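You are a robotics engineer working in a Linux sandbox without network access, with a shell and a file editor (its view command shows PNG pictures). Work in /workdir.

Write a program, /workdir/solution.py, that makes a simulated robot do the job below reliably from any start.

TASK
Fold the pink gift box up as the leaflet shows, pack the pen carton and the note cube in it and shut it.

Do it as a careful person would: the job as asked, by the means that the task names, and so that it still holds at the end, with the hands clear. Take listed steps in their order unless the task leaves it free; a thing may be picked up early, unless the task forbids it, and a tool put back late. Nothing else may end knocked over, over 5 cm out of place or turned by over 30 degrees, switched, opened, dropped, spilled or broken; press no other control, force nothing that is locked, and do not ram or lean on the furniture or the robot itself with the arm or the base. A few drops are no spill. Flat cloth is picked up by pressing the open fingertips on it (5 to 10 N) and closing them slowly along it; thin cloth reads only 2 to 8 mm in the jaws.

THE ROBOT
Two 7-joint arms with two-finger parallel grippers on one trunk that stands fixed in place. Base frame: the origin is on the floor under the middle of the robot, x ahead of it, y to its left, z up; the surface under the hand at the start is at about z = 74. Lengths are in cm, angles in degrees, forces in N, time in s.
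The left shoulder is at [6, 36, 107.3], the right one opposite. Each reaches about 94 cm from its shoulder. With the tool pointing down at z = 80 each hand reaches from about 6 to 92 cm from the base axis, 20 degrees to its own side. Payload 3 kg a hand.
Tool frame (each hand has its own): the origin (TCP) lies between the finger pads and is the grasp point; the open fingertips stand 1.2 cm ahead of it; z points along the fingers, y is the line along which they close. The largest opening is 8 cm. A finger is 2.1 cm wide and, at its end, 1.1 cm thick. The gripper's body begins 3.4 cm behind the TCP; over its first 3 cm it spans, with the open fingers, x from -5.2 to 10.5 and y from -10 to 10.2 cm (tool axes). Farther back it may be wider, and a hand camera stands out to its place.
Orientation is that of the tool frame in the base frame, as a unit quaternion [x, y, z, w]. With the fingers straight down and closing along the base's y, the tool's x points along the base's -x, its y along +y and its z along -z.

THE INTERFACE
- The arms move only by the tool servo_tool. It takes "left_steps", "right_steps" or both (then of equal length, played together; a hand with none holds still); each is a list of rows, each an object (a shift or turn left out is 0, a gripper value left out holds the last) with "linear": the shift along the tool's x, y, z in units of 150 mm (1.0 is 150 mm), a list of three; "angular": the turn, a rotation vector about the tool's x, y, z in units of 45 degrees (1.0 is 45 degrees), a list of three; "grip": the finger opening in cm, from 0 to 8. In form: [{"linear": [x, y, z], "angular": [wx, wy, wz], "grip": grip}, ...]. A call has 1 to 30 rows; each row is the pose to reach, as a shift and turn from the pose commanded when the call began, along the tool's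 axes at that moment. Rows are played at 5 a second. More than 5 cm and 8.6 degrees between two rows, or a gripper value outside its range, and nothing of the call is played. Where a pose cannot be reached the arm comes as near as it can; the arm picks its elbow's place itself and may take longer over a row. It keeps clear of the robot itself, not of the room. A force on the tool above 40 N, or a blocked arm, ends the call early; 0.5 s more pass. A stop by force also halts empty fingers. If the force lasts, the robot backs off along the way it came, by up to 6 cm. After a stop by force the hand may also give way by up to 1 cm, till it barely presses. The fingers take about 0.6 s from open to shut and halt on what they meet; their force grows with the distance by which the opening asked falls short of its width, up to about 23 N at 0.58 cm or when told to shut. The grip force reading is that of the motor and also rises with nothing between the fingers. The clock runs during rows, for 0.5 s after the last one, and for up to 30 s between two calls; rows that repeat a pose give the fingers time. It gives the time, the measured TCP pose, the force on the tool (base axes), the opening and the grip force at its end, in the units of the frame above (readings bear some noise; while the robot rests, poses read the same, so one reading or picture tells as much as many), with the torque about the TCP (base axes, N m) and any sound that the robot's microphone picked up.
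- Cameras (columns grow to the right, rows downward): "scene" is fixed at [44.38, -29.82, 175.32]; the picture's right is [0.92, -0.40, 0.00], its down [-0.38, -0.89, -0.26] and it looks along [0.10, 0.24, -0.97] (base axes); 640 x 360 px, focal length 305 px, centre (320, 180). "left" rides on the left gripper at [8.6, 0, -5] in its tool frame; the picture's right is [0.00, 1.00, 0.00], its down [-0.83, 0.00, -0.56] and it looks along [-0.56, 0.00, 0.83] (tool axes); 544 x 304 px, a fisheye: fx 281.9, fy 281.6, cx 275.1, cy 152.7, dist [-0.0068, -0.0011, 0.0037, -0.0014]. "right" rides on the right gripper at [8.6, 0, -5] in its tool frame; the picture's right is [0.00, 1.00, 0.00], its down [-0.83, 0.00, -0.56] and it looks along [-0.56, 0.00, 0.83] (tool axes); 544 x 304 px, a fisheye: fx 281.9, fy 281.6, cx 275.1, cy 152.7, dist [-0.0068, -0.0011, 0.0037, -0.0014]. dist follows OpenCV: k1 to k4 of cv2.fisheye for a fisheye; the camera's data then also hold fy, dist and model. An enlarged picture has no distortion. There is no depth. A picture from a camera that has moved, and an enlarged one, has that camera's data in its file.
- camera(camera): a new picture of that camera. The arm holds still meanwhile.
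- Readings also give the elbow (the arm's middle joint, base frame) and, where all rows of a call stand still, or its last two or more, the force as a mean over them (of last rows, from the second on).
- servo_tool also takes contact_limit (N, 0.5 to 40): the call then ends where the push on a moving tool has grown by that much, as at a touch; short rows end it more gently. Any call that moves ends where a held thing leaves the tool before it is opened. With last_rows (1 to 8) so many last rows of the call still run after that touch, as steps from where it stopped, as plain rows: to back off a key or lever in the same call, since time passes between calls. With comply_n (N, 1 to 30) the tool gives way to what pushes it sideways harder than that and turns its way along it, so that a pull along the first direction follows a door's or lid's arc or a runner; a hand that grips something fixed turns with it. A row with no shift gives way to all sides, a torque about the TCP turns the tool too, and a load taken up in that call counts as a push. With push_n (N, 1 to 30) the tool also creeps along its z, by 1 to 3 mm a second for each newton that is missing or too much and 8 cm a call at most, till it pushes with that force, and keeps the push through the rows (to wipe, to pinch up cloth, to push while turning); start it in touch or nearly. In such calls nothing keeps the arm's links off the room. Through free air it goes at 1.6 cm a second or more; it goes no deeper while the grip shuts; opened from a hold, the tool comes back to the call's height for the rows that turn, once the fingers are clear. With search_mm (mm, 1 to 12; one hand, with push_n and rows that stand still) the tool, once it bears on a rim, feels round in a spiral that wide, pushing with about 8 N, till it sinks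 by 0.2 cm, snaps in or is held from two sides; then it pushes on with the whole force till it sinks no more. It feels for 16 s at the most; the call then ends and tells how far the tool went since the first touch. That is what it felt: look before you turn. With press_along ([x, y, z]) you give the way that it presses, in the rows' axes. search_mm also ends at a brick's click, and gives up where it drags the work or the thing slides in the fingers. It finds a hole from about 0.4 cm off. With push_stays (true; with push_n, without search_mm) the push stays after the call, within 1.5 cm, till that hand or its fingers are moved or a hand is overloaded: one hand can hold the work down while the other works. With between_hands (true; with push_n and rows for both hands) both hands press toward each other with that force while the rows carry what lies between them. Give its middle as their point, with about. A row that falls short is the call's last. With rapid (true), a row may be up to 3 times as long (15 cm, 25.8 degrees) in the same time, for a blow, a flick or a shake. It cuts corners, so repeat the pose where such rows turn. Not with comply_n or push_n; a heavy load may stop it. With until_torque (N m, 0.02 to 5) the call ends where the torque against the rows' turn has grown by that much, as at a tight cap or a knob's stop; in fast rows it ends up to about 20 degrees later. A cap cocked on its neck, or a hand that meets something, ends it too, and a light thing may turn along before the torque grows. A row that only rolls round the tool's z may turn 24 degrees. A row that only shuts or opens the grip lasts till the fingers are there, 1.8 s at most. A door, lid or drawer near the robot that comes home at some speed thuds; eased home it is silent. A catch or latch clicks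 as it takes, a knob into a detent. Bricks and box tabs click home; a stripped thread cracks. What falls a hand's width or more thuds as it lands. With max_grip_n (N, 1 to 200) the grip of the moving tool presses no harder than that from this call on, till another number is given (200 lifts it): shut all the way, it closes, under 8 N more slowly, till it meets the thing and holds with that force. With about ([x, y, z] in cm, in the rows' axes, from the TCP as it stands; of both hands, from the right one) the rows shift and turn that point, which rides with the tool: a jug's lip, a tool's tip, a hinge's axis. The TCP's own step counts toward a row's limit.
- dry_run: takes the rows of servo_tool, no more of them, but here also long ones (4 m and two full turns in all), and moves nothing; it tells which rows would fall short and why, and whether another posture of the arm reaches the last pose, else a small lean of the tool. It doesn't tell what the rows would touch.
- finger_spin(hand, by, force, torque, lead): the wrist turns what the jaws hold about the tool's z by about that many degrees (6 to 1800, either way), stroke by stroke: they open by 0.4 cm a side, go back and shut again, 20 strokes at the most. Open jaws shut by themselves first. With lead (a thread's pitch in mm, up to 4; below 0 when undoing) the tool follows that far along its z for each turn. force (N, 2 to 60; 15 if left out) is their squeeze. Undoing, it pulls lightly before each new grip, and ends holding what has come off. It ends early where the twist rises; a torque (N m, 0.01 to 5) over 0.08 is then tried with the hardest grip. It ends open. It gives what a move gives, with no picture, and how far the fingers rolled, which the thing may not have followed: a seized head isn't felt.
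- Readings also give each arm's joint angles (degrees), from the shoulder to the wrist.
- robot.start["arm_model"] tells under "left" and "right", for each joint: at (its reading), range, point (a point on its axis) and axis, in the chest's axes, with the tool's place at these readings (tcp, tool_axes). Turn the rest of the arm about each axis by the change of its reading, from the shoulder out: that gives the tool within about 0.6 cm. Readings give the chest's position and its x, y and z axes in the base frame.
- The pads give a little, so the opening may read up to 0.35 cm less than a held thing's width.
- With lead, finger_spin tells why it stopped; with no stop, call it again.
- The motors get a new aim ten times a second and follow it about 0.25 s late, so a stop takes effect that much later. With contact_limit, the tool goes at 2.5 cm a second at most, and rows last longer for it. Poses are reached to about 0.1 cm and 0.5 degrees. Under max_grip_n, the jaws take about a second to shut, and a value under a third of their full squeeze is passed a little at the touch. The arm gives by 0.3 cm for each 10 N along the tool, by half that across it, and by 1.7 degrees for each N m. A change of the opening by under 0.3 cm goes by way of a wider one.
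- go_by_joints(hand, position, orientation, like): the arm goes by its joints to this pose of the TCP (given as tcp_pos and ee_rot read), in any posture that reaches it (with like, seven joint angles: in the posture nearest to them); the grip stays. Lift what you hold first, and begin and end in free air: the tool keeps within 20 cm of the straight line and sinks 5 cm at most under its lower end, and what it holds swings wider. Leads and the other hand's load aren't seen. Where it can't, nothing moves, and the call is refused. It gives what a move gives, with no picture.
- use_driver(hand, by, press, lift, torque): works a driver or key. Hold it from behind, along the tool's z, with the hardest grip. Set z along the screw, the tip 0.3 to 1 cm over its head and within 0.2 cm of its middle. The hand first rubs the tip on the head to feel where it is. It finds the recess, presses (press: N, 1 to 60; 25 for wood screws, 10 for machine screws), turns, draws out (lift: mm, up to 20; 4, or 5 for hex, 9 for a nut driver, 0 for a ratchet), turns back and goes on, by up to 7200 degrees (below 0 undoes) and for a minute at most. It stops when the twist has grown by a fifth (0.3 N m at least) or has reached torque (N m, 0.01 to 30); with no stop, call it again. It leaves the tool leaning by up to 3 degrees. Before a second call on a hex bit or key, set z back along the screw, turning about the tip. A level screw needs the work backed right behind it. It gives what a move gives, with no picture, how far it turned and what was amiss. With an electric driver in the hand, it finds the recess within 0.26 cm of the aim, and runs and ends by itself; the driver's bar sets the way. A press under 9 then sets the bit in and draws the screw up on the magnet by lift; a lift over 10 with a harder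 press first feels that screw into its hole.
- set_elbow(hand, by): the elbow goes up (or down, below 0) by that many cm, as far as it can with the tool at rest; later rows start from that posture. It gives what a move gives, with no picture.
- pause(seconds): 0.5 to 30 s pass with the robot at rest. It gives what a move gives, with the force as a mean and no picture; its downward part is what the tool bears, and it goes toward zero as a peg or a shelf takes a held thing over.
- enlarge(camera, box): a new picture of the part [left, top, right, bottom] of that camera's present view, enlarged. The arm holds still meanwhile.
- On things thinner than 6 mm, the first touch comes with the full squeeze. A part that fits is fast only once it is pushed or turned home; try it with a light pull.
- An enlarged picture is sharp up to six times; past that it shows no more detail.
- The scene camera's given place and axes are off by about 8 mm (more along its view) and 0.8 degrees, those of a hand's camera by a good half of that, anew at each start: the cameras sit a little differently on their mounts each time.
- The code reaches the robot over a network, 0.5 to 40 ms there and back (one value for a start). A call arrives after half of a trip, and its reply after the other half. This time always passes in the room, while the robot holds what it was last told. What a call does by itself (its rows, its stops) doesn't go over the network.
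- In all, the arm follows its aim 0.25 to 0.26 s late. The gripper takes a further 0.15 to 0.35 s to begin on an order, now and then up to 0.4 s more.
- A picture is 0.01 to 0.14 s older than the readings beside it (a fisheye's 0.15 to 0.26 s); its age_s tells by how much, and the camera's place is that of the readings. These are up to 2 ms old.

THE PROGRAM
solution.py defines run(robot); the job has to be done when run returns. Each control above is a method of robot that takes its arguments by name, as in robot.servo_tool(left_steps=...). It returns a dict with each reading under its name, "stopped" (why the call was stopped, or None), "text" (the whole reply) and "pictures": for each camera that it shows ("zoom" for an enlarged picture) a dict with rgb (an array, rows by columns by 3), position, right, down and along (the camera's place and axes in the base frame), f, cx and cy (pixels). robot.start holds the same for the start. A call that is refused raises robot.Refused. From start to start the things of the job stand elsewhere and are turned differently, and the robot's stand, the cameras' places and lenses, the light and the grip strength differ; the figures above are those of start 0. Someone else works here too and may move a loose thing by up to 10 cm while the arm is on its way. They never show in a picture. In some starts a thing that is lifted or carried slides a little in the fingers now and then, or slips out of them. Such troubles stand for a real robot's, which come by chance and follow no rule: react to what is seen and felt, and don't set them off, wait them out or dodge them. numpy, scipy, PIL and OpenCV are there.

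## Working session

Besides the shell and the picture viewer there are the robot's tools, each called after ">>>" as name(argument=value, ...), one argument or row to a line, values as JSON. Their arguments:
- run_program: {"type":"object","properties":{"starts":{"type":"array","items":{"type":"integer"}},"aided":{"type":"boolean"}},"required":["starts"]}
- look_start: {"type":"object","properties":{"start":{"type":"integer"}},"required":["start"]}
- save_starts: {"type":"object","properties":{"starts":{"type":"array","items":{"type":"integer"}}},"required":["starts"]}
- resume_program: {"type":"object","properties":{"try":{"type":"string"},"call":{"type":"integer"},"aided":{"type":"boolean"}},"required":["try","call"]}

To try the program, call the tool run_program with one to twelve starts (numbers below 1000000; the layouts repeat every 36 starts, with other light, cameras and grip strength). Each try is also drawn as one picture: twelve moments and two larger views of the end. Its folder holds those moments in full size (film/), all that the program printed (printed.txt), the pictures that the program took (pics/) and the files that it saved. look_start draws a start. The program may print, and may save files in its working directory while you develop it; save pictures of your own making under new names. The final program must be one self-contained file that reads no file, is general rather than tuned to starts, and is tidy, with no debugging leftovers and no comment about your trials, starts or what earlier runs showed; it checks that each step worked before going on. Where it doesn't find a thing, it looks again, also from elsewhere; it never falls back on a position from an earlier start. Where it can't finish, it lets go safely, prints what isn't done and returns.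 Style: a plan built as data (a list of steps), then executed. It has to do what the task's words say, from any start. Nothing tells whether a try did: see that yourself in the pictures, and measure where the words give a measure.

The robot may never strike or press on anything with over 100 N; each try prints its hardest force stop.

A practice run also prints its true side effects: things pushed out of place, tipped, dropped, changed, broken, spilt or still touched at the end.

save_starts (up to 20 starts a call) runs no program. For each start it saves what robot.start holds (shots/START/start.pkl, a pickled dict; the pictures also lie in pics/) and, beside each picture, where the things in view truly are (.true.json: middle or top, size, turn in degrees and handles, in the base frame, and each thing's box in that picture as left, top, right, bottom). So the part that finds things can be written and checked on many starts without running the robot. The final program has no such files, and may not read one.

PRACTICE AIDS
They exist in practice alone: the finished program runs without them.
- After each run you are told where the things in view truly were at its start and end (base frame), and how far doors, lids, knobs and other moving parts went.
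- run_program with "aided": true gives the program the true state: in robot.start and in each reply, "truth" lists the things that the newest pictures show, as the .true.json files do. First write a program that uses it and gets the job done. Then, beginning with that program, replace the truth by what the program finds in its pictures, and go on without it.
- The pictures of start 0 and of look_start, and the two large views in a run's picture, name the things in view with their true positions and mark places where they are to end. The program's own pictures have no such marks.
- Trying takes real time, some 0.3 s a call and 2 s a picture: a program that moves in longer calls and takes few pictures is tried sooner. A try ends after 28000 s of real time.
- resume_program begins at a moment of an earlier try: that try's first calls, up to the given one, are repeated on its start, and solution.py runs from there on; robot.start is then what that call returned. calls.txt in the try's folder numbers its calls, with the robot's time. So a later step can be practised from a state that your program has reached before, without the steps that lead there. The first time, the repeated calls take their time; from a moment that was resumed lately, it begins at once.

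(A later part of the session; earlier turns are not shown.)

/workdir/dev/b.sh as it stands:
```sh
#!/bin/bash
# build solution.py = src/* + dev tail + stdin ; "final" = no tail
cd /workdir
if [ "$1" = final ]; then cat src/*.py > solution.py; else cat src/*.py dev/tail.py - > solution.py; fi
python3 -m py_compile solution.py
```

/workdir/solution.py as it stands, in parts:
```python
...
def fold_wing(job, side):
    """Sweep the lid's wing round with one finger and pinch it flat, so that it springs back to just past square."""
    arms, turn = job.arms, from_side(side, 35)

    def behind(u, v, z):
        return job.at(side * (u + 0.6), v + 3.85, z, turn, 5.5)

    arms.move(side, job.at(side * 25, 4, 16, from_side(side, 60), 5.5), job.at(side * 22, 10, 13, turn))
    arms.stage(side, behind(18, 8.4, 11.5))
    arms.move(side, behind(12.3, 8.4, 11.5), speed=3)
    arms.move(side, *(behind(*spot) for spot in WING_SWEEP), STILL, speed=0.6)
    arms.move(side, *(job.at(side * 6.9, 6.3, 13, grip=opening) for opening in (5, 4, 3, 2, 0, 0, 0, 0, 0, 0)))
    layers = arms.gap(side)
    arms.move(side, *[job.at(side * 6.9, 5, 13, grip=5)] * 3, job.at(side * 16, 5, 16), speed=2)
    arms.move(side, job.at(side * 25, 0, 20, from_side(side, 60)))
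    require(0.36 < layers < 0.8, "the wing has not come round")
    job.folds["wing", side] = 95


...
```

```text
truly, at the end (base frame, cm): pink gift box left wall top middle [54.0, 9.6, 79.7], turned to 81.9 degrees (shut 90.0, open 0.0); pink gift box right wall top middle [54.2, -9.4, 79.7], turned to 81.9 degrees (shut 90.0, open 0.0); pink gift box left outer wall middle [54.0, 9.9, 76.9], turned to 89.5 degrees (shut 90.0, open 0.0); pink gift box right outer wall middle [54.2, -9.8, 76.9], turned to 89.5 degrees (shut 90.0, open 0.0); pink gift box left inner wall middle [54.0, 9.2, 77.0], turned to 97.3 degrees (shut 90.0, open 0.0); pink gift box right inner wall middle [54.2, -9.1, 77.0], turned to 97.3 degrees (shut 90.0, open 0.0); pink gift box right lid wing middle [54.3, -8.4, 77.4], turned to 94.6 degrees (shut 90.0, open 0.0); pink gift box lid middle [54.3, 0.1, 79.4], turned to 92.6 degrees (shut 90.0, open 0.0); pink gift box front wall middle [48.2, 0.0, 76.9], turned to 89.7 degrees (shut 90.0, open 0.0); pink gift box tuck flap middle [48.5, 0.0, 76.8], turned to 86.7 degrees (shut 90.0, open 0.0); pink gift box back wall middle [60.0, 0.2, 76.9], turned to 89.7 degrees (shut 90.0, open 0.0); header sign middle [63.5, -57.5, 78.8], turned 0.0 degrees; sign holder middle [63.5, -57.5, 75.0], turned -90.0 degrees; hook ticket middle [75.6, 55.0, 77.0], turned -90.0 degrees
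truly, parts that move: pink gift box right back ear turns from 90 (shut) to 0 (open) degrees: 0 at the start, -5.1 to 135.6 on the way, 89.5 at the end; pink gift box right inner wall turns from 90 (shut) to 0 (open) degrees: 0 at the start, 0 to 108.8 on the way, 97.3 at the end; pink gift box right lid wing turns from 90 (shut) to 0 (open) degrees: 0 at the start, 0 to 172 on the way, 94.6 at the end; pink gift box right wall top turns from 90 (shut) to 0 (open) degrees: 0 at the start, -0.3 to 99 on the way, 81.9 at the end; pink gift box right outer wall turns from 90 (shut) to 0 (open) degrees: -0 at the start, -0 to 90.4 on the way, 89.5 at the end; pink gift box lid turns from 90 (shut) to 0 (open) degrees: -0 at the start, -72.9 to 92.8 on the way, 92.6 at the end; pink gift box right front ear turns from 90 (shut) to 0 (open) degrees: -0 at the start, -4.5 to 138 on the way, 89.5 at the end; pink gift box back wall turns from 90 (shut) to 0 (open) degrees: -0 at the start, -0 to 138 on the way, 89.7 at the end
The box is folded, packed and shut.

start 142: the program ran to its end; ended at 507 s after 230 calls; force stops 0; side effects: none; picture: runs/107_start142/film.png
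truly, at the start (base frame, cm): pink gift box middle [54.3, 9.6, 74.1], turned -85.0 degrees; pen carton middle [60.4, 41.7, 74.8], turned -156.0 degrees; pink gift box inside top [54.7, 9.6, 74.3], turned -85.0 degrees; note cube middle [70.4, -8.2, 75.2], turned -147.0 degrees; square bagged notepad middle [56.5, -54.0, 79.6], turned -90.0 degrees; small bagged notepad middle [52.5, -54.0, 78.4], turned -90.0 degrees; square bagged notepad middle [60.5, -54.0, 79.6], turned -90.0 degrees; small bagged notepad middle [48.5, -54.0, 78.4], turned -90.0 degrees; tall bagged notepad middle [64.5, -54.0, 81.2], turned -90.0 degrees; tall bagged notepad middle [68.5, -54.0, 81.2], turned -90.0 degrees; pack holder middle [58.5, -54.0, 75.2], turned -90.0 degrees; pink gift box left inner wall middle [52.8, 28.2, 74.1], turned to 0.0 degrees (shut 90.0, open 0.0); pink gift box left wall top middle [53.0, 25.2, 74.1], turned to 0.0 degrees (shut 90.0, open 0.0); header sign middle [58.5, -42.5, 78.8], turned 0.0 degrees; pink gift box left outer wall middle [53.3, 22.1, 74.1], turned to -0.0 degrees (shut 90.0, open 0.0); pink gift box left front ear middle [44.8, 20.9, 74.1], turned to -0.0 degrees (shut 90.0, open 0.0)
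truly, at the end (base frame, cm): pink gift box middle [54.7, 9.0, 74.1], turned -90.0 degrees; pen carton middle [59.7, 47.5, 74.8], turned 180.0 degrees; pink gift box inside top [55.1, 9.0, 74.3], turned -90.0 degrees; note cube middle [69.4, -29.5, 75.2], turned -180.0 degrees; pink gift box tuck flap middle [61.5, 9.0, 93.5], turned to 1.2 degrees (shut 90.0, open 0.0); pink gift box left lid wing middle [61.3, 19.7, 85.5], turned to 0.7 degrees (shut 90.0, open 0.0); pink gift box left wall top middle [54.8, 18.5, 79.7], turned to 81.3 degrees (shut 90.0, open 0.0); pink gift box lid middle [61.3, 9.0, 85.4], turned to 3.8 degrees (shut 90.0, open 0.0); pink gift box left front ear middle [51.4, 18.5, 76.8], turned to 89.5 degrees (shut 90.0, open 0.0); pink gift box left inner wall middle [54.8, 18.1, 77.1], turned to 97.9 degrees (shut 90.0, open 0.0); pink gift box left outer wall middle [54.8, 18.9, 76.9], turned to 89.5 degrees (shut 90.0, open 0.0); pink gift box front wall middle [48.8, 9.0, 76.9], turned to 89.3 degrees (shut 90.0, open 0.0); pink gift box left back ear middle [58.3, 18.5, 77.0], turned to 89.5 degrees (shut 90.0, open 0.0); pink gift box right lid wing middle [59.2, 0.5, 85.6], turned to 97.0 degrees (shut 90.0, open 0.0); pink gift box back wall middle [60.9, 9.0, 76.9], turned to 84.6 degrees (shut 90.0, open 0.0); pink gift box right wall top middle [54.7, -0.5, 79.7], turned to 80.9 degrees (shut 90.0, open 0.0)
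truly, parts that move: pink gift box left inner wall turns from 90 (shut) to 0 (open) degrees: 0 at the start, 0 to 109.3 on the way, 97.9 at the end; pink gift box left wall top turns from 90 (shut) to 0 (open) degrees: 0 at the start, 0 to 98.4 on the way, 81.3 at the end; pink gift box left outer wall turns from 90 (shut) to 0 (open) degrees: -0 at the start, -0 to 90 on the way, 89.5 at the end; pink gift box left front ear turns from 90 (shut) to 0 (open) degrees: -0 at the start, -5.3 to 116.3 on the way, 89.5 at the end; pink gift box front wall turns from 90 (shut) to 0 (open) degrees: 0 at the start, 0 to 138.3 on the way, 89.3 at the end; pink gift box right front ear turns from 90 (shut) to 0 (open) degrees: -0 at the start, -5.3 to 139.8 on the way, 89.5 at the end; pink gift box right inner wall turns from 90 (shut) to 0 (open) degrees: 0 at the start, 0 to 110.9 on the way, 98.2 at the end; pink gift box left back ear turns from 90 (shut) to 0 (open) degrees: 0 at the start, -1.2 to 107 on the way, 89.5 at the end
Could not fold the right wing: the wing has not come round.
Not done: fold the right wing; let go of the box; hold the box with the right hand; fold the left wing; fold the tuck flap; let go of the box; pack the pen carton; pack the note cube; shut the lid

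start 143: the program ran to its end; ended at 751 s after 351 calls; force stops 0; side effects: none; picture: runs/107_start143/film.png
truly, at the start (base frame, cm): pink gift box middle [46.3, 7.2, 74.1], turned -55.0 degrees; pen carton middle [44.6, 39.0, 74.8], turned -176.0 degrees; pink gift box inside top [46.6, 7.4, 74.3], turned -55.0 degrees; note cube middle [42.3, -15.6, 75.2], turned -54.0 degrees; pink gift box left lid wing middle [54.3, 25.9, 74.1], turned to 0.0 degrees (shut 90.0, open 0.0); pink gift box tuck flap middle [67.0, 21.7, 74.1], turned to -0.0 degrees (shut 90.0, open 0.0); pink gift box lid middle [60.3, 17.0, 74.1], turned to -0.0 degrees (shut 90.0, open 0.0); pink gift box left back ear middle [46.3, 22.0, 74.1], turned to 0.0 degrees (shut 90.0, open 0.0); pink gift box right inner wall middle [57.0, -8.2, 74.1], turned to 0.0 degrees (shut 90.0, open 0.0); pink gift box right wall top middle [55.2, -5.7, 74.1], turned to 0.0 degrees (shut 90.0, open 0.0); pink gift box right outer wall middle [53.5, -3.1, 74.1], turned to -0.0 degrees (shut 90.0, open 0.0); pink gift box right front ear middle [46.2, -7.6, 74.1], turned to -0.0 degrees (shut 90.0, open 0.0); pink gift box back wall middle [53.4, 12.2, 74.1], turned to -0.0 degrees (shut 90.0, open 0.0); pink gift box right back ear middle [60.2, 2.2, 74.1], turned to 0.0 degrees (shut 90.0, open 0.0); pink gift box right lid wing middle [66.6, 8.3, 74.1], turned to 0.0 degrees (shut 90.0, open 0.0); pink gift box left outer wall middle [39.0, 17.5, 74.1], turned to -0.0 degrees (shut 90.0, open 0.0)
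truly, at the end (base frame, cm): pink gift box right wall top middle [48.3, -5.1, 79.7], turned to 81.8 degrees (shut 90.0, open 0.0); pink gift box left wall top middle [48.3, 14.0, 79.7], turned to 81.1 degrees (shut 90.0, open 0.0); pink gift box right outer wall middle [48.3, -5.4, 76.9], turned to 89.5 degrees (shut 90.0, open 0.0); pink gift box left outer wall middle [48.3, 14.3, 76.9], turned to 89.6 degrees (shut 90.0, open 0.0); pink gift box right inner wall middle [48.3, -4.7, 77.0], turned to 97.4 degrees (shut 90.0, open 0.0); pink gift box right lid wing middle [48.3, -4.1, 77.4], turned to 94.5 degrees (shut 90.0, open 0.0); pink gift box left inner wall middle [48.3, 13.6, 77.1], turned to 98.1 degrees (shut 90.0, open 0.0); header sign middle [48.5, -47.5, 78.8], turned 0.0 degrees; pink gift box lid middle [48.3, 4.4, 79.4], turned to 91.0 degrees (shut 90.0, open 0.0); sign holder middle [48.5, -47.5, 75.0], turned -90.0 degrees; pink gift box front wall middle [42.3, 4.4, 76.9], turned to 88.2 degrees (shut 90.0, open 0.0); pink gift box tuck flap middle [42.7, 4.4, 76.8], turned to 88.5 degrees (shut 90.0, open 0.0); pink gift box back wall middle [54.1, 4.5, 76.9], turned to 91.3 degrees (shut 90.0, open 0.0); square bagged notepad middle [46.5, -59.0, 79.6], turned -90.0 degrees; square bagged notepad middle [50.5, -59.0, 79.6], turned -90.0 degrees; small bagged notepad middle [42.5, -59.0, 78.4], turned -90.0 degrees
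truly, parts that move: pink gift box left lid wing turns from 90 (shut) to 0 (open) degrees: 0 at the start, 0 to 172 on the way, 95.1 at the end; pink gift box tuck flap turns from 90 (shut) to 0 (open) degrees: -0 at the start, -0 to 100.7 on the way, 88.5 at the end; pink gift box lid turns from 90 (shut) to 0 (open) degrees: -0 at the start, -70.9 to 91 on the way, 91 at the end; pink gift box left back ear turns from 90 (shut) to 0 (open) degrees: 0 at the start, -1.2 to 107.7 on the way, 89.5 at the end; pink gift box right inner wall turns from 90 (shut) to 0 (open) degrees: 0 at the start, 0 to 108.5 on the way, 97.4 at the end; pink gift box right wall top turns from 90 (shut) to 0 (open) degrees: 0 at the start, -0.3 to 98.5 on the way, 81.8 at the end; pink gift box right outer wall turns from 90 (shut) to 0 (open) degrees: -0 at the start, -0.1 to 90.3 on the way, 89.5 at the end; pink gift box right front ear turns from 90 (shut) to 0 (open) degrees: -0 at the start, -7.8 to 141.3 on the way, 89.5 at the end
The box is folded, packed and shut.

start 144: the program ran to its end; ended at 695 s after 328 calls; force stops 0; side effects: none; picture: runs/107_start144/film.png
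truly, at the start (base frame, cm): pink gift box middle [61.7, -3.5, 74.1], turned -118.0 degrees; pen carton middle [63.6, 27.4, 74.8], turned -48.0 degrees; pink gift box inside top [62.0, -3.7, 74.3], turned -118.0 degrees; note cube middle [65.5, -44.6, 75.2], turned 3.0 degrees; pink gift box right inner wall middle [52.8, -20.0, 74.1], turned to 0.0 degrees (shut 90.0, open 0.0); pink gift box right wall top middle [54.2, -17.3, 74.1], turned to 0.0 degrees (shut 90.0, open 0.0); pink gift box right back ear middle [63.4, -18.2, 74.1], turned to 0.0 degrees (shut 90.0, open 0.0); pink gift box right outer wall middle [55.7, -14.6, 74.1], turned to -0.0 degrees (shut 90.0, open 0.0); pink gift box left front ear middle [59.9, 11.2, 74.1], turned to -0.0 degrees (shut 90.0, open 0.0); pink gift box front wall middle [54.1, 0.6, 74.1], turned to 0.0 degrees (shut 90.0, open 0.0); pink gift box right lid wing middle [71.8, -21.1, 74.1], turned to 0.0 degrees (shut 90.0, open 0.0); pink gift box right front ear middle [48.4, -10.1, 74.1], turned to -0.0 degrees (shut 90.0, open 0.0); pink gift box left outer wall middle [67.7, 7.6, 74.1], turned to -0.0 degrees (shut 90.0, open 0.0); pink gift box left wall top middle [69.1, 10.3, 74.1], turned to 0.0 degrees (shut 90.0, open 0.0); pink gift box left inner wall middle [70.6, 13.0, 74.1], turned to 0.0 degrees (shut 90.0, open 0.0); pink gift box back wall middle [69.3, -7.6, 74.1], turned to -0.0 degrees (shut 90.0, open 0.0)
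truly, at the end (base frame, cm): pink gift box left wall top middle [55.8, 9.3, 79.7], turned to 81.8 degrees (shut 90.0, open 0.0); pink gift box right wall top middle [55.8, -9.8, 79.7], turned to 80.9 degrees (shut 90.0, open 0.0); pink gift box left outer wall middle [55.8, 9.6, 76.9], turned to 89.5 degrees (shut 90.0, open 0.0); pink gift box right outer wall middle [55.8, -10.1, 76.9], turned to 89.6 degrees (shut 90.0, open 0.0); pink gift box left inner wall middle [55.8, 8.9, 77.0], turned to 97.3 degrees (shut 90.0, open 0.0); pink gift box right inner wall middle [55.8, -9.4, 77.1], turned to 98.2 degrees (shut 90.0, open 0.0); pink gift box right lid wing middle [55.9, -8.8, 77.4], turned to 94.5 degrees (shut 90.0, open 0.0); pink gift box lid middle [56.0, -0.2, 79.4], turned to 92.4 degrees (shut 90.0, open 0.0); pink gift box front wall middle [49.9, -0.3, 76.9], turned to 89.9 degrees (shut 90.0, open 0.0); pink gift box tuck flap middle [50.2, -0.3, 76.8], turned to 87.0 degrees (shut 90.0, open 0.0); pink gift box back wall middle [61.7, -0.2, 76.9], turned to 89.9 degrees (shut 90.0, open 0.0); crayon box middle [69.1, 58.5, 79.7], turned -84.0 degrees; hook ticket middle [80.6, 50.0, 77.0], turned -90.0 degrees; header sign middle [68.5, -62.5, 78.8], turned 0.0 degrees
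truly, parts that move: pink gift box right inner wall turns from 90 (shut) to 0 (open) degrees: 0 at the start, 0 to 108.8 on the way, 98.2 at the end; pink gift box right wall top turns from 90 (shut) to 0 (open) degrees: 0 at the start, -0.3 to 99.1 on the way, 80.9 at the end; pink gift box right back ear turns from 90 (shut) to 0 (open) degrees: 0 at the start, -4.8 to 137.1 on the way, 89.5 at the end; pink gift box right outer wall turns from 90 (shut) to 0 (open) degrees: -0 at the start, -0 to 90.4 on the way, 89.6 at the end; pink gift box left front ear turns from 90 (shut) to 0 (open) degrees: -0 at the start, -11.3 to 111.7 on the way, 89.5 at the end; pink gift box front wall turns from 90 (shut) to 0 (open) degrees: 0 at the start, 0 to 141.6 on the way, 89.9 at the end; pink gift box right lid wing turns from 90 (shut) to 0 (open) degrees: 0 at the start, 0 to 172 on the way, 94.5 at the end; pink gift box right front ear turns from 90 (shut) to 0 (open) degrees: -0 at the start, -11.3 to 147.4 on the way, 89.5 at the end
The box is folded, packed and shut.

start 145: the program ran to its end; ended at 514 s after 237 calls; force stops 1, the hardest at 40 N; side effects: none; picture: runs/107_start145/film.png
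truly, at the start (base frame, cm): pink gift box middle [61.4, 15.4, 74.1], turned -133.0 degrees; pen carton middle [57.4, 44.2, 74.8], turned -43.0 degrees; pink gift box inside top [61.7, 15.2, 74.3], turned -133.0 degrees; note cube middle [56.7, -11.3, 75.2], turned 112.0 degrees; pink gift box right back ear middle [59.5, 0.8, 74.1], turned to 0.0 degrees (shut 90.0, open 0.0); pink gift box right inner wall middle [48.8, 1.7, 74.1], turned to 0.0 degrees (shut 90.0, open 0.0); pink gift box right wall top middle [50.8, 3.9, 74.1], turned to 0.0 degrees (shut 90.0, open 0.0); pink gift box right outer wall middle [52.9, 6.2, 74.1], turned to -0.0 degrees (shut 90.0, open 0.0); pink gift box left front ear middle [63.4, 30.1, 74.1], turned to -0.0 degrees (shut 90.0, open 0.0); pink gift box right lid wing middle [66.9, -4.1, 74.1], turned to 0.0 degrees (shut 90.0, open 0.0); pink gift box front wall middle [55.1, 21.3, 74.1], turned to 0.0 degrees (shut 90.0, open 0.0); pink gift box right front ear middle [47.0, 12.3, 74.1], turned to -0.0 degrees (shut 90.0, open 0.0); pink gift box back wall middle [67.8, 9.6, 74.1], turned to -0.0 degrees (shut 90.0, open 0.0); pink gift box lid middle [74.1, 3.8, 74.1], turned to -0.0 degrees (shut 90.0, open 0.0); pink gift box left outer wall middle [70.0, 24.7, 74.1], turned to -0.0 degrees (shut 90.0, open 0.0); pink gift box left wall top middle [72.1, 27.0, 74.1], turned to 0.0 degrees (shut 90.0, open 0.0)
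truly, at the end (base frame, cm): pink gift box middle [55.0, 4.4, 74.1], turned -90.0 degrees; pen carton middle [57.3, 44.6, 74.8], turned 0.0 degrees; pink gift box inside top [55.4, 4.4, 74.3], turned -90.0 degrees; note cube middle [70.4, -24.0, 75.2], turned 90.0 degrees; pink gift box tuck flap middle [62.2, 4.4, 93.5], turned to 0.4 degrees (shut 90.0, open 0.0); pink gift box left lid wing middle [61.8, 15.1, 85.5], turned to 0.6 degrees (shut 90.0, open 0.0); pink gift box left wall top middle [55.1, 14.0, 79.7], turned to 81.8 degrees (shut 90.0, open 0.0); pink gift box lid middle [61.7, 4.4, 85.4], turned to 2.4 degrees (shut 90.0, open 0.0); pink gift box left front ear middle [51.7, 14.0, 76.8], turned to 89.5 degrees (shut 90.0, open 0.0); pink gift box left inner wall middle [55.1, 13.6, 77.0], turned to 97.4 degrees (shut 90.0, open 0.0); pink gift box left outer wall middle [55.1, 14.3, 76.9], turned to 89.5 degrees (shut 90.0, open 0.0); pink gift box front wall middle [49.1, 4.5, 76.9], turned to 89.4 degrees (shut 90.0, open 0.0); pink gift box left back ear middle [58.6, 13.9, 77.0], turned to 89.5 degrees (shut 90.0, open 0.0); pink gift box right lid wing middle [59.7, -4.1, 85.6], turned to 95.9 degrees (shut 90.0, open 0.0); pink gift box back wall middle [61.2, 4.4, 76.9], turned to 84.4 degrees (shut 90.0, open 0.0); pink gift box right wall top middle [54.9, -5.1, 79.7], turned to 80.8 degrees (shut 90.0, open 0.0)
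truly, parts that move: pink gift box right back ear turns from 90 (shut) to 0 (open) degrees: 0 at the start, -3.7 to 132.5 on the way, 89.5 at the end; pink gift box right inner wall turns from 90 (shut) to 0 (open) degrees: 0 at the start, 0 to 108.9 on the way, 98.4 at the end; pink gift box right wall top turns from 90 (shut) to 0 (open) degrees: 0 at the start, -0.3 to 97.7 on the way, 80.8 at the end; pink gift box right outer wall turns from 90 (shut) to 0 (open) degrees: -0 at the start, -0 to 90.2 on the way, 89.5 at the end; pink gift box left front ear turns from 90 (shut) to 0 (open) degrees: -0 at the start, -9.4 to 117.6 on the way, 89.5 at the end; pink gift box right lid wing turns from 90 (shut) to 0 (open) degrees: 0 at the start, 0 to 172 on the way, 95.9 at the end; pink gift box front wall turns from 90 (shut) to 0 (open) degrees: 0 at the start, 0 to 140.7 on the way, 89.4 at the end; pink gift box right front ear turns from 90 (shut) to 0 (open) degrees: -0 at the start, -9.4 to 134.7 on the way, 89.5 at the end
Could not fold the right wing: the wing has not come round.
Not done: fold the right wing; let go of the box; hold the box with the right hand; fold the left wing; fold the tuck flap; let go of the box; pack the pen carton; pack the note cube; shut the lid

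start 146: the program ran to its end; ended at 533 s after 240 calls; force stops 0; side effects: none; picture: runs/107_start146/film.png
truly, at the start (base frame, cm): pink gift box middle [60.8, -9.7, 74.1], turned -23.0 degrees; pen carton middle [59.5, 21.8, 74.8], turned 34.0 degrees; pink gift box inside top [60.9, -9.4, 74.3], turned -23.0 degrees; note cube middle [47.5, -47.9, 75.2], turned 109.0 degrees; pink gift box left lid wing middle [57.5, 10.4, 74.1], turned to 0.0 degrees (shut 90.0, open 0.0); pink gift box left back ear middle [52.9, 2.8, 74.1], turned to 0.0 degrees (shut 90.0, open 0.0); pink gift box lid middle [67.4, 6.1, 74.1], turned to -0.0 degrees (shut 90.0, open 0.0); pink gift box tuck flap middle [70.5, 13.6, 74.1], turned to -0.0 degrees (shut 90.0, open 0.0); pink gift box back wall middle [64.1, -1.7, 74.1], turned to -0.0 degrees (shut 90.0, open 0.0); pink gift box right front ear middle [68.7, -22.2, 74.1], turned to -0.0 degrees (shut 90.0, open 0.0); pink gift box left outer wall middle [49.1, -4.9, 74.1], turned to -0.0 degrees (shut 90.0, open 0.0); pink gift box front wall middle [57.5, -17.7, 74.1], turned to 0.0 degrees (shut 90.0, open 0.0); pink gift box left wall top middle [46.3, -3.7, 74.1], turned to 0.0 degrees (shut 90.0, open 0.0); header sign middle [58.5, -62.5, 78.8], turned 0.0 degrees; pink gift box left inner wall middle [43.5, -2.5, 74.1], turned to 0.0 degrees (shut 90.0, open 0.0); pink gift box right lid wing middle [77.3, 2.1, 74.1], turned to 0.0 degrees (shut 90.0, open 0.0)
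truly, at the end (base frame, cm): pink gift box middle [54.7, 0.0, 74.1], turned -90.0 degrees; pen carton middle [74.0, 27.8, 74.8], turned -90.0 degrees; pink gift box inside top [55.1, 0.0, 74.3], turned -90.0 degrees; note cube middle [45.9, -49.0, 75.2], turned 90.0 degrees; pink gift box tuck flap middle [61.3, 0.0, 93.5], turned to 1.2 degrees (shut 90.0, open 0.0); pink gift box left lid wing middle [61.2, 10.7, 85.5], turned to 0.4 degrees (shut 90.0, open 0.0); pink gift box left wall top middle [54.7, 9.5, 79.7], turned to 81.8 degrees (shut 90.0, open 0.0); pink gift box lid middle [61.1, 0.0, 85.4], turned to 2.8 degrees (shut 90.0, open 0.0); pink gift box left inner wall middle [54.7, 9.1, 77.0], turned to 97.4 degrees (shut 90.0, open 0.0); pink gift box left outer wall middle [54.7, 9.8, 76.9], turned to 89.5 degrees (shut 90.0, open 0.0); pink gift box front wall middle [48.8, 0.0, 76.9], turned to 89.8 degrees (shut 90.0, open 0.0); pink gift box left back ear middle [58.2, 9.5, 77.0], turned to 89.5 degrees (shut 90.0, open 0.0); pink gift box right lid wing middle [59.1, -8.5, 85.6], turned to 95.5 degrees (shut 90.0, open 0.0); pink gift box back wall middle [60.8, 0.0, 76.9], turned to 85.8 degrees (shut 90.0, open 0.0); pink gift box right wall top middle [54.6, -9.5, 79.7], turned to 80.5 degrees (shut 90.0, open 0.0); pink gift box right front ear middle [51.3, -9.5, 76.8], turned to 89.5 degrees (shut 90.0, open 0.0)
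truly, parts that move: pink gift box left lid wing turns from 90 (shut) to 0 (open) degrees: 0 at the start, 0 to 0.9 on the way, 0.4 at the end; pink gift box left back ear turns from 90 (shut) to 0 (open) degrees: 0 at the start, -1.1 to 105.7 on the way, 89.5 at the end; pink gift box lid turns from 90 (shut) to 0 (open) degrees: -0 at the start, -2 to 15.5 on the way, 2.8 at the end; pink gift box tuck flap turns from 90 (shut) to 0 (open) degrees: -0 at the start, -0 to 2.7 on the way, 1.2 at the end; pink gift box back wall turns from 90 (shut) to 0 (open) degrees: -0 at the start, -0 to 137.1 on the way, 85.8 at the end; pink gift box right front ear turns from 90 (shut) to 0 (open) degrees: -0 at the start, -10.9 to 141.2 on the way, 89.5 at the end; pink gift box left outer wall turns from 90 (shut) to 0 (open) degrees: -0 at the start, -0 to 90 on the way, 89.5 at the end; pink gift box front wall turns from 90 (shut) to 0 (open) degrees: 0 at the start, 0 to 141.4 on the way, 89.8 at the end
Could not fold the right wing: the wing has not come round.
Not done: fold the right wing; let go of the box; hold the box with the right hand; fold the left wing; fold the tuck flap; let go of the box; pack the pen carton; pack the note cube; shut the lid

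start 147: the program ran to its end; ended at 745 s after 352 calls; force stops 0; side effects: none; picture: runs/107_start147/film.png
truly, at the start (base frame, cm): pink gift box middle [65.2, 25.0, 74.1], turned 176.0 degrees; pen carton middle [59.5, 45.7, 74.8], turned -177.0 degrees; pink gift box inside top [65.2, 24.6, 74.3], turned 176.0 degrees; note cube middle [51.1, -14.9, 75.2], turned 163.0 degrees; pink gift box tuck flap middle [63.6, -0.3, 74.1], turned to -0.0 degrees (shut 90.0, open 0.0); pink gift box left lid wing middle [74.8, 7.1, 74.1], turned to 0.0 degrees (shut 90.0, open 0.0); pink gift box lid middle [64.1, 7.9, 74.1], turned to -0.0 degrees (shut 90.0, open 0.0); pink gift box right lid wing middle [53.4, 8.4, 74.1], turned to 0.0 degrees (shut 90.0, open 0.0); pink gift box right inner wall middle [46.5, 26.1, 74.1], turned to -0.0 degrees (shut 90.0, open 0.0); pink gift box back wall middle [64.7, 16.3, 74.1], turned to -0.0 degrees (shut 90.0, open 0.0); pink gift box right front ear middle [53.7, 34.2, 74.1], turned to -0.0 degrees (shut 90.0, open 0.0); pink gift box left back ear middle [76.7, 15.7, 74.1], turned to 0.0 degrees (shut 90.0, open 0.0); pink gift box right wall top middle [49.5, 25.9, 74.1], turned to -0.0 degrees (shut 90.0, open 0.0); pink gift box right outer wall middle [52.6, 25.7, 74.1], turned to -0.0 degrees (shut 90.0, open 0.0); pink gift box right back ear middle [52.6, 17.2, 74.1], turned to 0.0 degrees (shut 90.0, open 0.0); pink gift box left outer wall middle [77.8, 24.2, 74.1], turned to -0.0 degrees (shut 90.0, open 0.0)
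truly, at the end (base frame, cm): pink gift box left wall top middle [54.7, 18.5, 79.7], turned to 81.2 degrees (shut 90.0, open 0.0); pink gift box right wall top middle [54.6, -0.6, 79.7], turned to 81.4 degrees (shut 90.0, open 0.0); pink gift box left outer wall middle [54.7, 18.8, 76.9], turned to 89.6 degrees (shut 90.0, open 0.0); pink gift box right outer wall middle [54.6, -0.9, 76.9], turned to 89.6 degrees (shut 90.0, open 0.0); pink gift box left inner wall middle [54.7, 18.1, 77.1], turned to 97.9 degrees (shut 90.0, open 0.0); pink gift box right inner wall middle [54.6, -0.2, 77.0], turned to 97.8 degrees (shut 90.0, open 0.0); pink gift box right lid wing middle [54.6, 0.4, 77.4], turned to 95.4 degrees (shut 90.0, open 0.0); pink gift box lid middle [54.7, 8.9, 79.4], turned to 90.9 degrees (shut 90.0, open 0.0); header sign middle [63.5, -42.5, 78.8], turned 0.0 degrees; pink gift box front wall middle [48.7, 9.0, 76.9], turned to 89.0 degrees (shut 90.0, open 0.0); pink gift box tuck flap middle [49.0, 9.0, 76.8], turned to 88.6 degrees (shut 90.0, open 0.0); pink gift box back wall middle [60.5, 8.9, 76.9], turned to 91.4 degrees (shut 90.0, open 0.0); sign holder middle [63.5, -42.5, 75.0], turned -90.0 degrees; small bagged notepad middle [53.5, -54.0, 78.4], turned -90.0 degrees; small bagged notepad middle [57.5, -54.0, 78.4], turned -90.0 degrees; square bagged notepad middle [61.5, -54.0, 79.6], turned -90.0 degrees
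truly, parts that move: pink gift box tuck flap turns from 90 (shut) to 0 (open) degrees: -0 at the start, -0 to 106.9 on the way, 88.6 at the end; pink gift box left lid wing turns from 90 (shut) to 0 (open) degrees: 0 at the start, 0 to 172 on the way, 94.5 at the end; pink gift box lid turns from 90 (shut) to 0 (open) degrees: -0 at the start, -69.7 to 90.9 on the way, 90.9 at the end; pink gift box right lid wing turns from 90 (shut) to 0 (open) degrees: 0 at the start, 0 to 172 on the way, 95.4 at the end; pink gift box right inner wall turns from 90 (shut) to 0 (open) degrees: -0 at the start, -0 to 108.5 on the way, 97.8 at the end; pink gift box back wall turns from 90 (shut) to 0 (open) degrees: -0 at the start, -0 to 137.2 on the way, 91.4 at the end; pink gift box right front ear turns from 90 (shut) to 0 (open) degrees: -0 at the start, -6.7 to 137 on the way, 89.5 at the end; pink gift box left back ear turns from 90 (shut) to 0 (open) degrees: 0 at the start, -1.1 to 106.9 on the way, 89.5 at the end
The box is folded, packed and shut.
```

```bash
cd /workdir; for n in 142 145 146; do grep '^[0-9]' runs/107_start$n/calls.txt | tail -14 | tr '\n' ';'; echo; done; echo; grep -h -A9 "== 26\|== 29" runs/105_start9[3-6]/log.txt | grep -E "\(-?6\.[0-9],6\.[0-9]" | cut -c1-150; echo; grep -h -A9 "== 26\|== 29" runs/10[0-5]_*/log.txt | grep -E "[lr]\(-?[67]\.[0-9],6\.[0-9],1[23]" | grep -o " g0\.[0-9]*" | sort | uniq -c; cat dev/tail.py | head -70
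```

```text
217 476.6 s servo_tool;218 478.2 s servo_tool;219 478.2 s camera;220 482.6 s servo_tool;221 483.9 s servo_tool;222 484.8 s servo_tool;223 490.3 s servo_tool;224 494.6 s servo_tool;225 496.7 s servo_tool;226 498.3 s servo_tool;227 500.1 s servo_tool;228 502.8 s servo_tool;229 504.3 s servo_tool;230 506.8 s servo_tool;
224 483.4 s servo_tool;225 485.0 s servo_tool;226 485.0 s camera;227 489.4 s servo_tool;228 490.6 s servo_tool;229 491.5 s servo_tool;230 497.1 s servo_tool;231 500.8 s servo_tool;232 502.9 s servo_tool;233 504.5 s servo_tool;234 507.2 s servo_tool;235 509.8 s servo_tool;236 511.3 s servo_tool;237 513.9 s servo_tool;
227 503.0 s servo_tool;228 504.6 s servo_tool;229 504.6 s camera;230 509.1 s servo_tool;231 510.2 s servo_tool;232 511.1 s servo_tool;233 516.7 s servo_tool;234 520.6 s servo_tool;235 522.8 s servo_tool;236 524.3 s servo_tool;237 526.2 s servo_tool;238 528.8 s servo_tool;239 530.3 s servo_tool;240 532.9 s servo_tool;

  #232 [lF[-1 2 8]] r(6.9,6.0,12.9) g5.51 box(55.2, 0.1, -89.0, 3) fw=91 l=-4 rlw=125
  #258 l(-6.9,6.2,13.0) g5.46 [rF[2 1 6]] box(55.1, -0.2, -91.0, 1) bw=90 llw=131 l=-4
  #236 [lF[0 3 4]] r(6.8,6.3,12.9) g5.52 box(54.1, 0.3, -90.0, 2) fw=90 l=-4 rlw=126
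  #237 [lF[-1 2 7]] r(6.8,6.4,13.0) F[2 -2 1] g0.45 box(54.0, 0.3, -90.0, 1) l=4 rlw=172
  #263 l(-6.8,6.0,12.6) F[-2 -2 0] g0.49 [rF[2 1 5]] box(54.4, -0.1, -91.0, 0) llw=172 l=1
  #209 [lF[-3 -1 9]] r(6.9,6.1,13.1) F[3 0 1] g0.4 box(53.5, -0.1, -90.0, 1) l=4 rlw=172

      1  g0.4
      2  g0.41
      1  g0.42
      3  g0.43
      5  g0.44
      5  g0.45
      1  g0.46
      4  g0.48
      2  g0.49
      4  g0.5
      2  g0.51
      2  g0.52
      1  g0.53
      1  g0.55

# ======== DEV TAIL
import pickle,traceback,time as _t
np.set_printoptions(precision=2,suppress=True,linewidth=220,formatter={'float_kind':lambda x:'%g'%(round(x,2)+0)})
def log(*a): print(*a,file=open('log.txt','a'))
class Spy:
    def __init__(s,r,n0=0): s.r=r; s.start=r.start; s.Refused=r.Refused; s.n=n0; s.T={}; s.seen=[]; s.job=None; s.note(r.start); s.verbose=True; s.t=0
    def note(s,r):
        t=r.get('truth')
        if t:
            if isinstance(t,dict): t=t.get('things',[])
            s.seen=[]
            for x in t:
                n=x['name'].replace('pink gift box ','').replace('pink gift box','box'); s.T[n]=x; s.seen.append(n)
    def __getattr__(s,name):
        f=getattr(s.r,name)
        def call(**k):
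            try: r=f(**k)
            except s.Refused as e: log('! REFUSED',name,str(e)[:150]); raise
            s.n+=1; s.note(r); s.t=r.get('time_s',s.t)
            if name in('servo_tool','go_by_joints','set_elbow'):
                msg=[l[:150] for l in r['text'].split('\n') if not l.startswith(('time_s','left_','right_','chest','left joints','right joints','stops so far'))]
                msg=['TOUCH' if 'as much as was asked' in m else m for m in msg]
                B=s.job.box or ROOM; o=[]
                for h in ('left','right'):
                    if h+'_steps' in k or k.get('hand')==h:
                        R=Rotation.from_quat(r[h+'_ee_rot']); F=about('z',-B.yaw).apply(r[h+'_contact_force'])
                        q=B.local(np.array(r[h+'_tcp_pos'])+R.apply(TIP)); o.append(f"{h[0]}({q[0]:.1f},{q[1]:.1f},{q[2]:.{2 if abs(q[2])<.7 else 1}f})"+(f" F{F.round()}" if np.linalg.norm(F)>2.5 else '')+f" g{r[h+'_finger_gap']}"+(f" J{np.round(r[h+'_joint angles']).astype(int)}" if msg and msg!=['TOUCH'] else ''))
                    elif np.linalg.norm(r[h+'_contact_force'])>4: o.append(f"[{h[0]}F{about('z',-B.yaw).apply(r[h+'_contact_force']).round()}]")
                print(s.n,*[f"{h[0]} {np.round(r[h+'_joint angles']).astype(int).tolist()} {r[h+'_gripper_force']}" for h in ('left','right')],name,file=open('jlog.txt','a'))
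                log('!' if msg and msg!=['TOUCH'] else ' ',f'#{s.n}',*o,*msg,s.angles())
            return r
        return call
    def angles(s,full=False):
        A={''.join(w[0] for w in n.split()):round(s.T[n]['now']) for n in sorted(s.seen) if 'now' in s.T[n]}
        old=s.__dict__.setdefault('old',{}); d={k:v for k,v in A.items() if abs(v-old.get(k,0))>(-1 if full and v else 1)}; old.update(d)
        b=s.T.get('box'); bb=b and (b['centre'][0],b['centre'][1],b['yaw'],b['tilt']); out=''
        if bb and (full or np.abs(np.subtract(bb,s.__dict__.get('ob',(0,0,0,0)))).max()>.25): s.ob=bb; out='box%s '%(bb,)
        return out+' '.join(f'{k}={v}' for k,v in d.items())
def _wrap(name,show):
    f=globals()[name]
    def g(*a,**k):
        r=f(*a,**k); log('   ',name,show(a,r)); return r
    globals()[name]=g
def _err(p,n,per=360):
    t=SPY.T.get(n)
    return np.array(p).round(1) if not t else f"{np.array(p).round(1)} err {np.array([p.x-t['centre'][0],p.y-t['centre'][1],wrapped(p.yaw-t['yaw'],per)]).round(1)}"
_wrap('fit_box',lambda a,r:f"{_err(r[0],'box')} share {r[2]:.2f} { {k:round(r[1][k]) for k in a[2]} }")
_wrap('calibrate',lambda a,r:f"{_err(r[0],'box')} share {r[1]:.2f} {a[2][LEFT]} {a[2][RIGHT]}")
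_wrap('fit_item',lambda a,r:f"{_err(r[0],a[0].name,a[0].period)} share {r[1]:.2f}")
_wrap('search_item',lambda a,r:f"{a[0].name} {_err(r[1],a[0].name,a[0].period)} score {r[0]:.2f}")
_wrap('packed',lambda a,r:r)
_wrap('bend_flap_under',lambda a,r:r)
_wrap('measure_lid',lambda a,r:round(a[0].folds['lid']))
_wrap('pen_in_fingers',lambda a,r:r if r is None else a[0].box.local(r))
_wrap('search_box',lambda a,r:_err(r,'box'))
def dev(robot,first=0,last=None,state=None,n0=0,plan=None,peek=True):
    global SPY
    SPY=Spy(robot,n0); job=SPY.job=Job(SPY)
    if state:
        import base64,zlib
        S=pickle.loads(zlib.decompress(base64.b64decode(state)))
        for k in ('box','edge_place','flat_place','work_place'): S[k]=Place(*S[k])
        S['items']={it:Place(*S['items'][it.name]) for it in ITEMS}
        job.arms.aim={s:Way(p,Rotation.from_quat(q)) for s,(p,q) in S.pop('aim').items()}
        A=S.pop('anchor'); job.__dict__.update(S)
        if A:
            job.anchor=Anchor(job,*A[:4])
            if len(A)>4: job.anchor.frame=Place(*A[4])
    for number,(title,step,*d) in list(enumerate(plan or PLAN))[first:last]:
```

```bash
cd /workdir && echo "single layer:"; for f in runs/10[0-5]_*/log.txt; do awk '/^== 1[09] |^== 20 /{p=1} /^== 1[1-8] |^== 2[1-9] /{p=0} p' $f | grep -o " g0\.[1-9][0-9]*" | tail -1; done | sort | uniq -c | tr '\n' ' '; echo; for n in 141 142 143 144 147; do grep '^[0-9]' runs/107_start$n/calls.txt | awk '{printf "%s:%.1f ", substr($4,1,1), $2-t; t=$2}' | grep -oE "c:0.0 s:4.[3-6] s:1.[0-9] s:0.9 s:5.[0-9] s:[0-9.]+ s:[0-9.]+ s:[0-9.]+" ; done; echo "def run(robot): dev(robot,peek=False)" | dev/b.sh; sed -i 's/require(0.36 < layers < 0.8, /log("LAYERS", layers); require(0.1 < layers < 8, /' solution.py; grep -n LAYERS solution.py
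```

```text
single layer:
      1  g0.24       2  g0.25       3  g0.26       8  g0.27       8  g0.28       2  g0.29 
c:0.0 s:4.4 s:1.3 s:0.9 s:5.5 s:4.3 s:2.1 s:1.6
c:0.0 s:4.4 s:1.2 s:0.9 s:5.5 s:3.9 s:2.1 s:2.3
c:0.0 s:4.6 s:1.1 s:0.9 s:5.6 s:3.4 s:2.1 s:1.6
c:0.0 s:4.5 s:1.2 s:0.9 s:5.5 s:3.8 s:2.1 s:1.6
1442:    log("LAYERS", layers); require(0.1 < layers < 8, "the wing has not come round")
```

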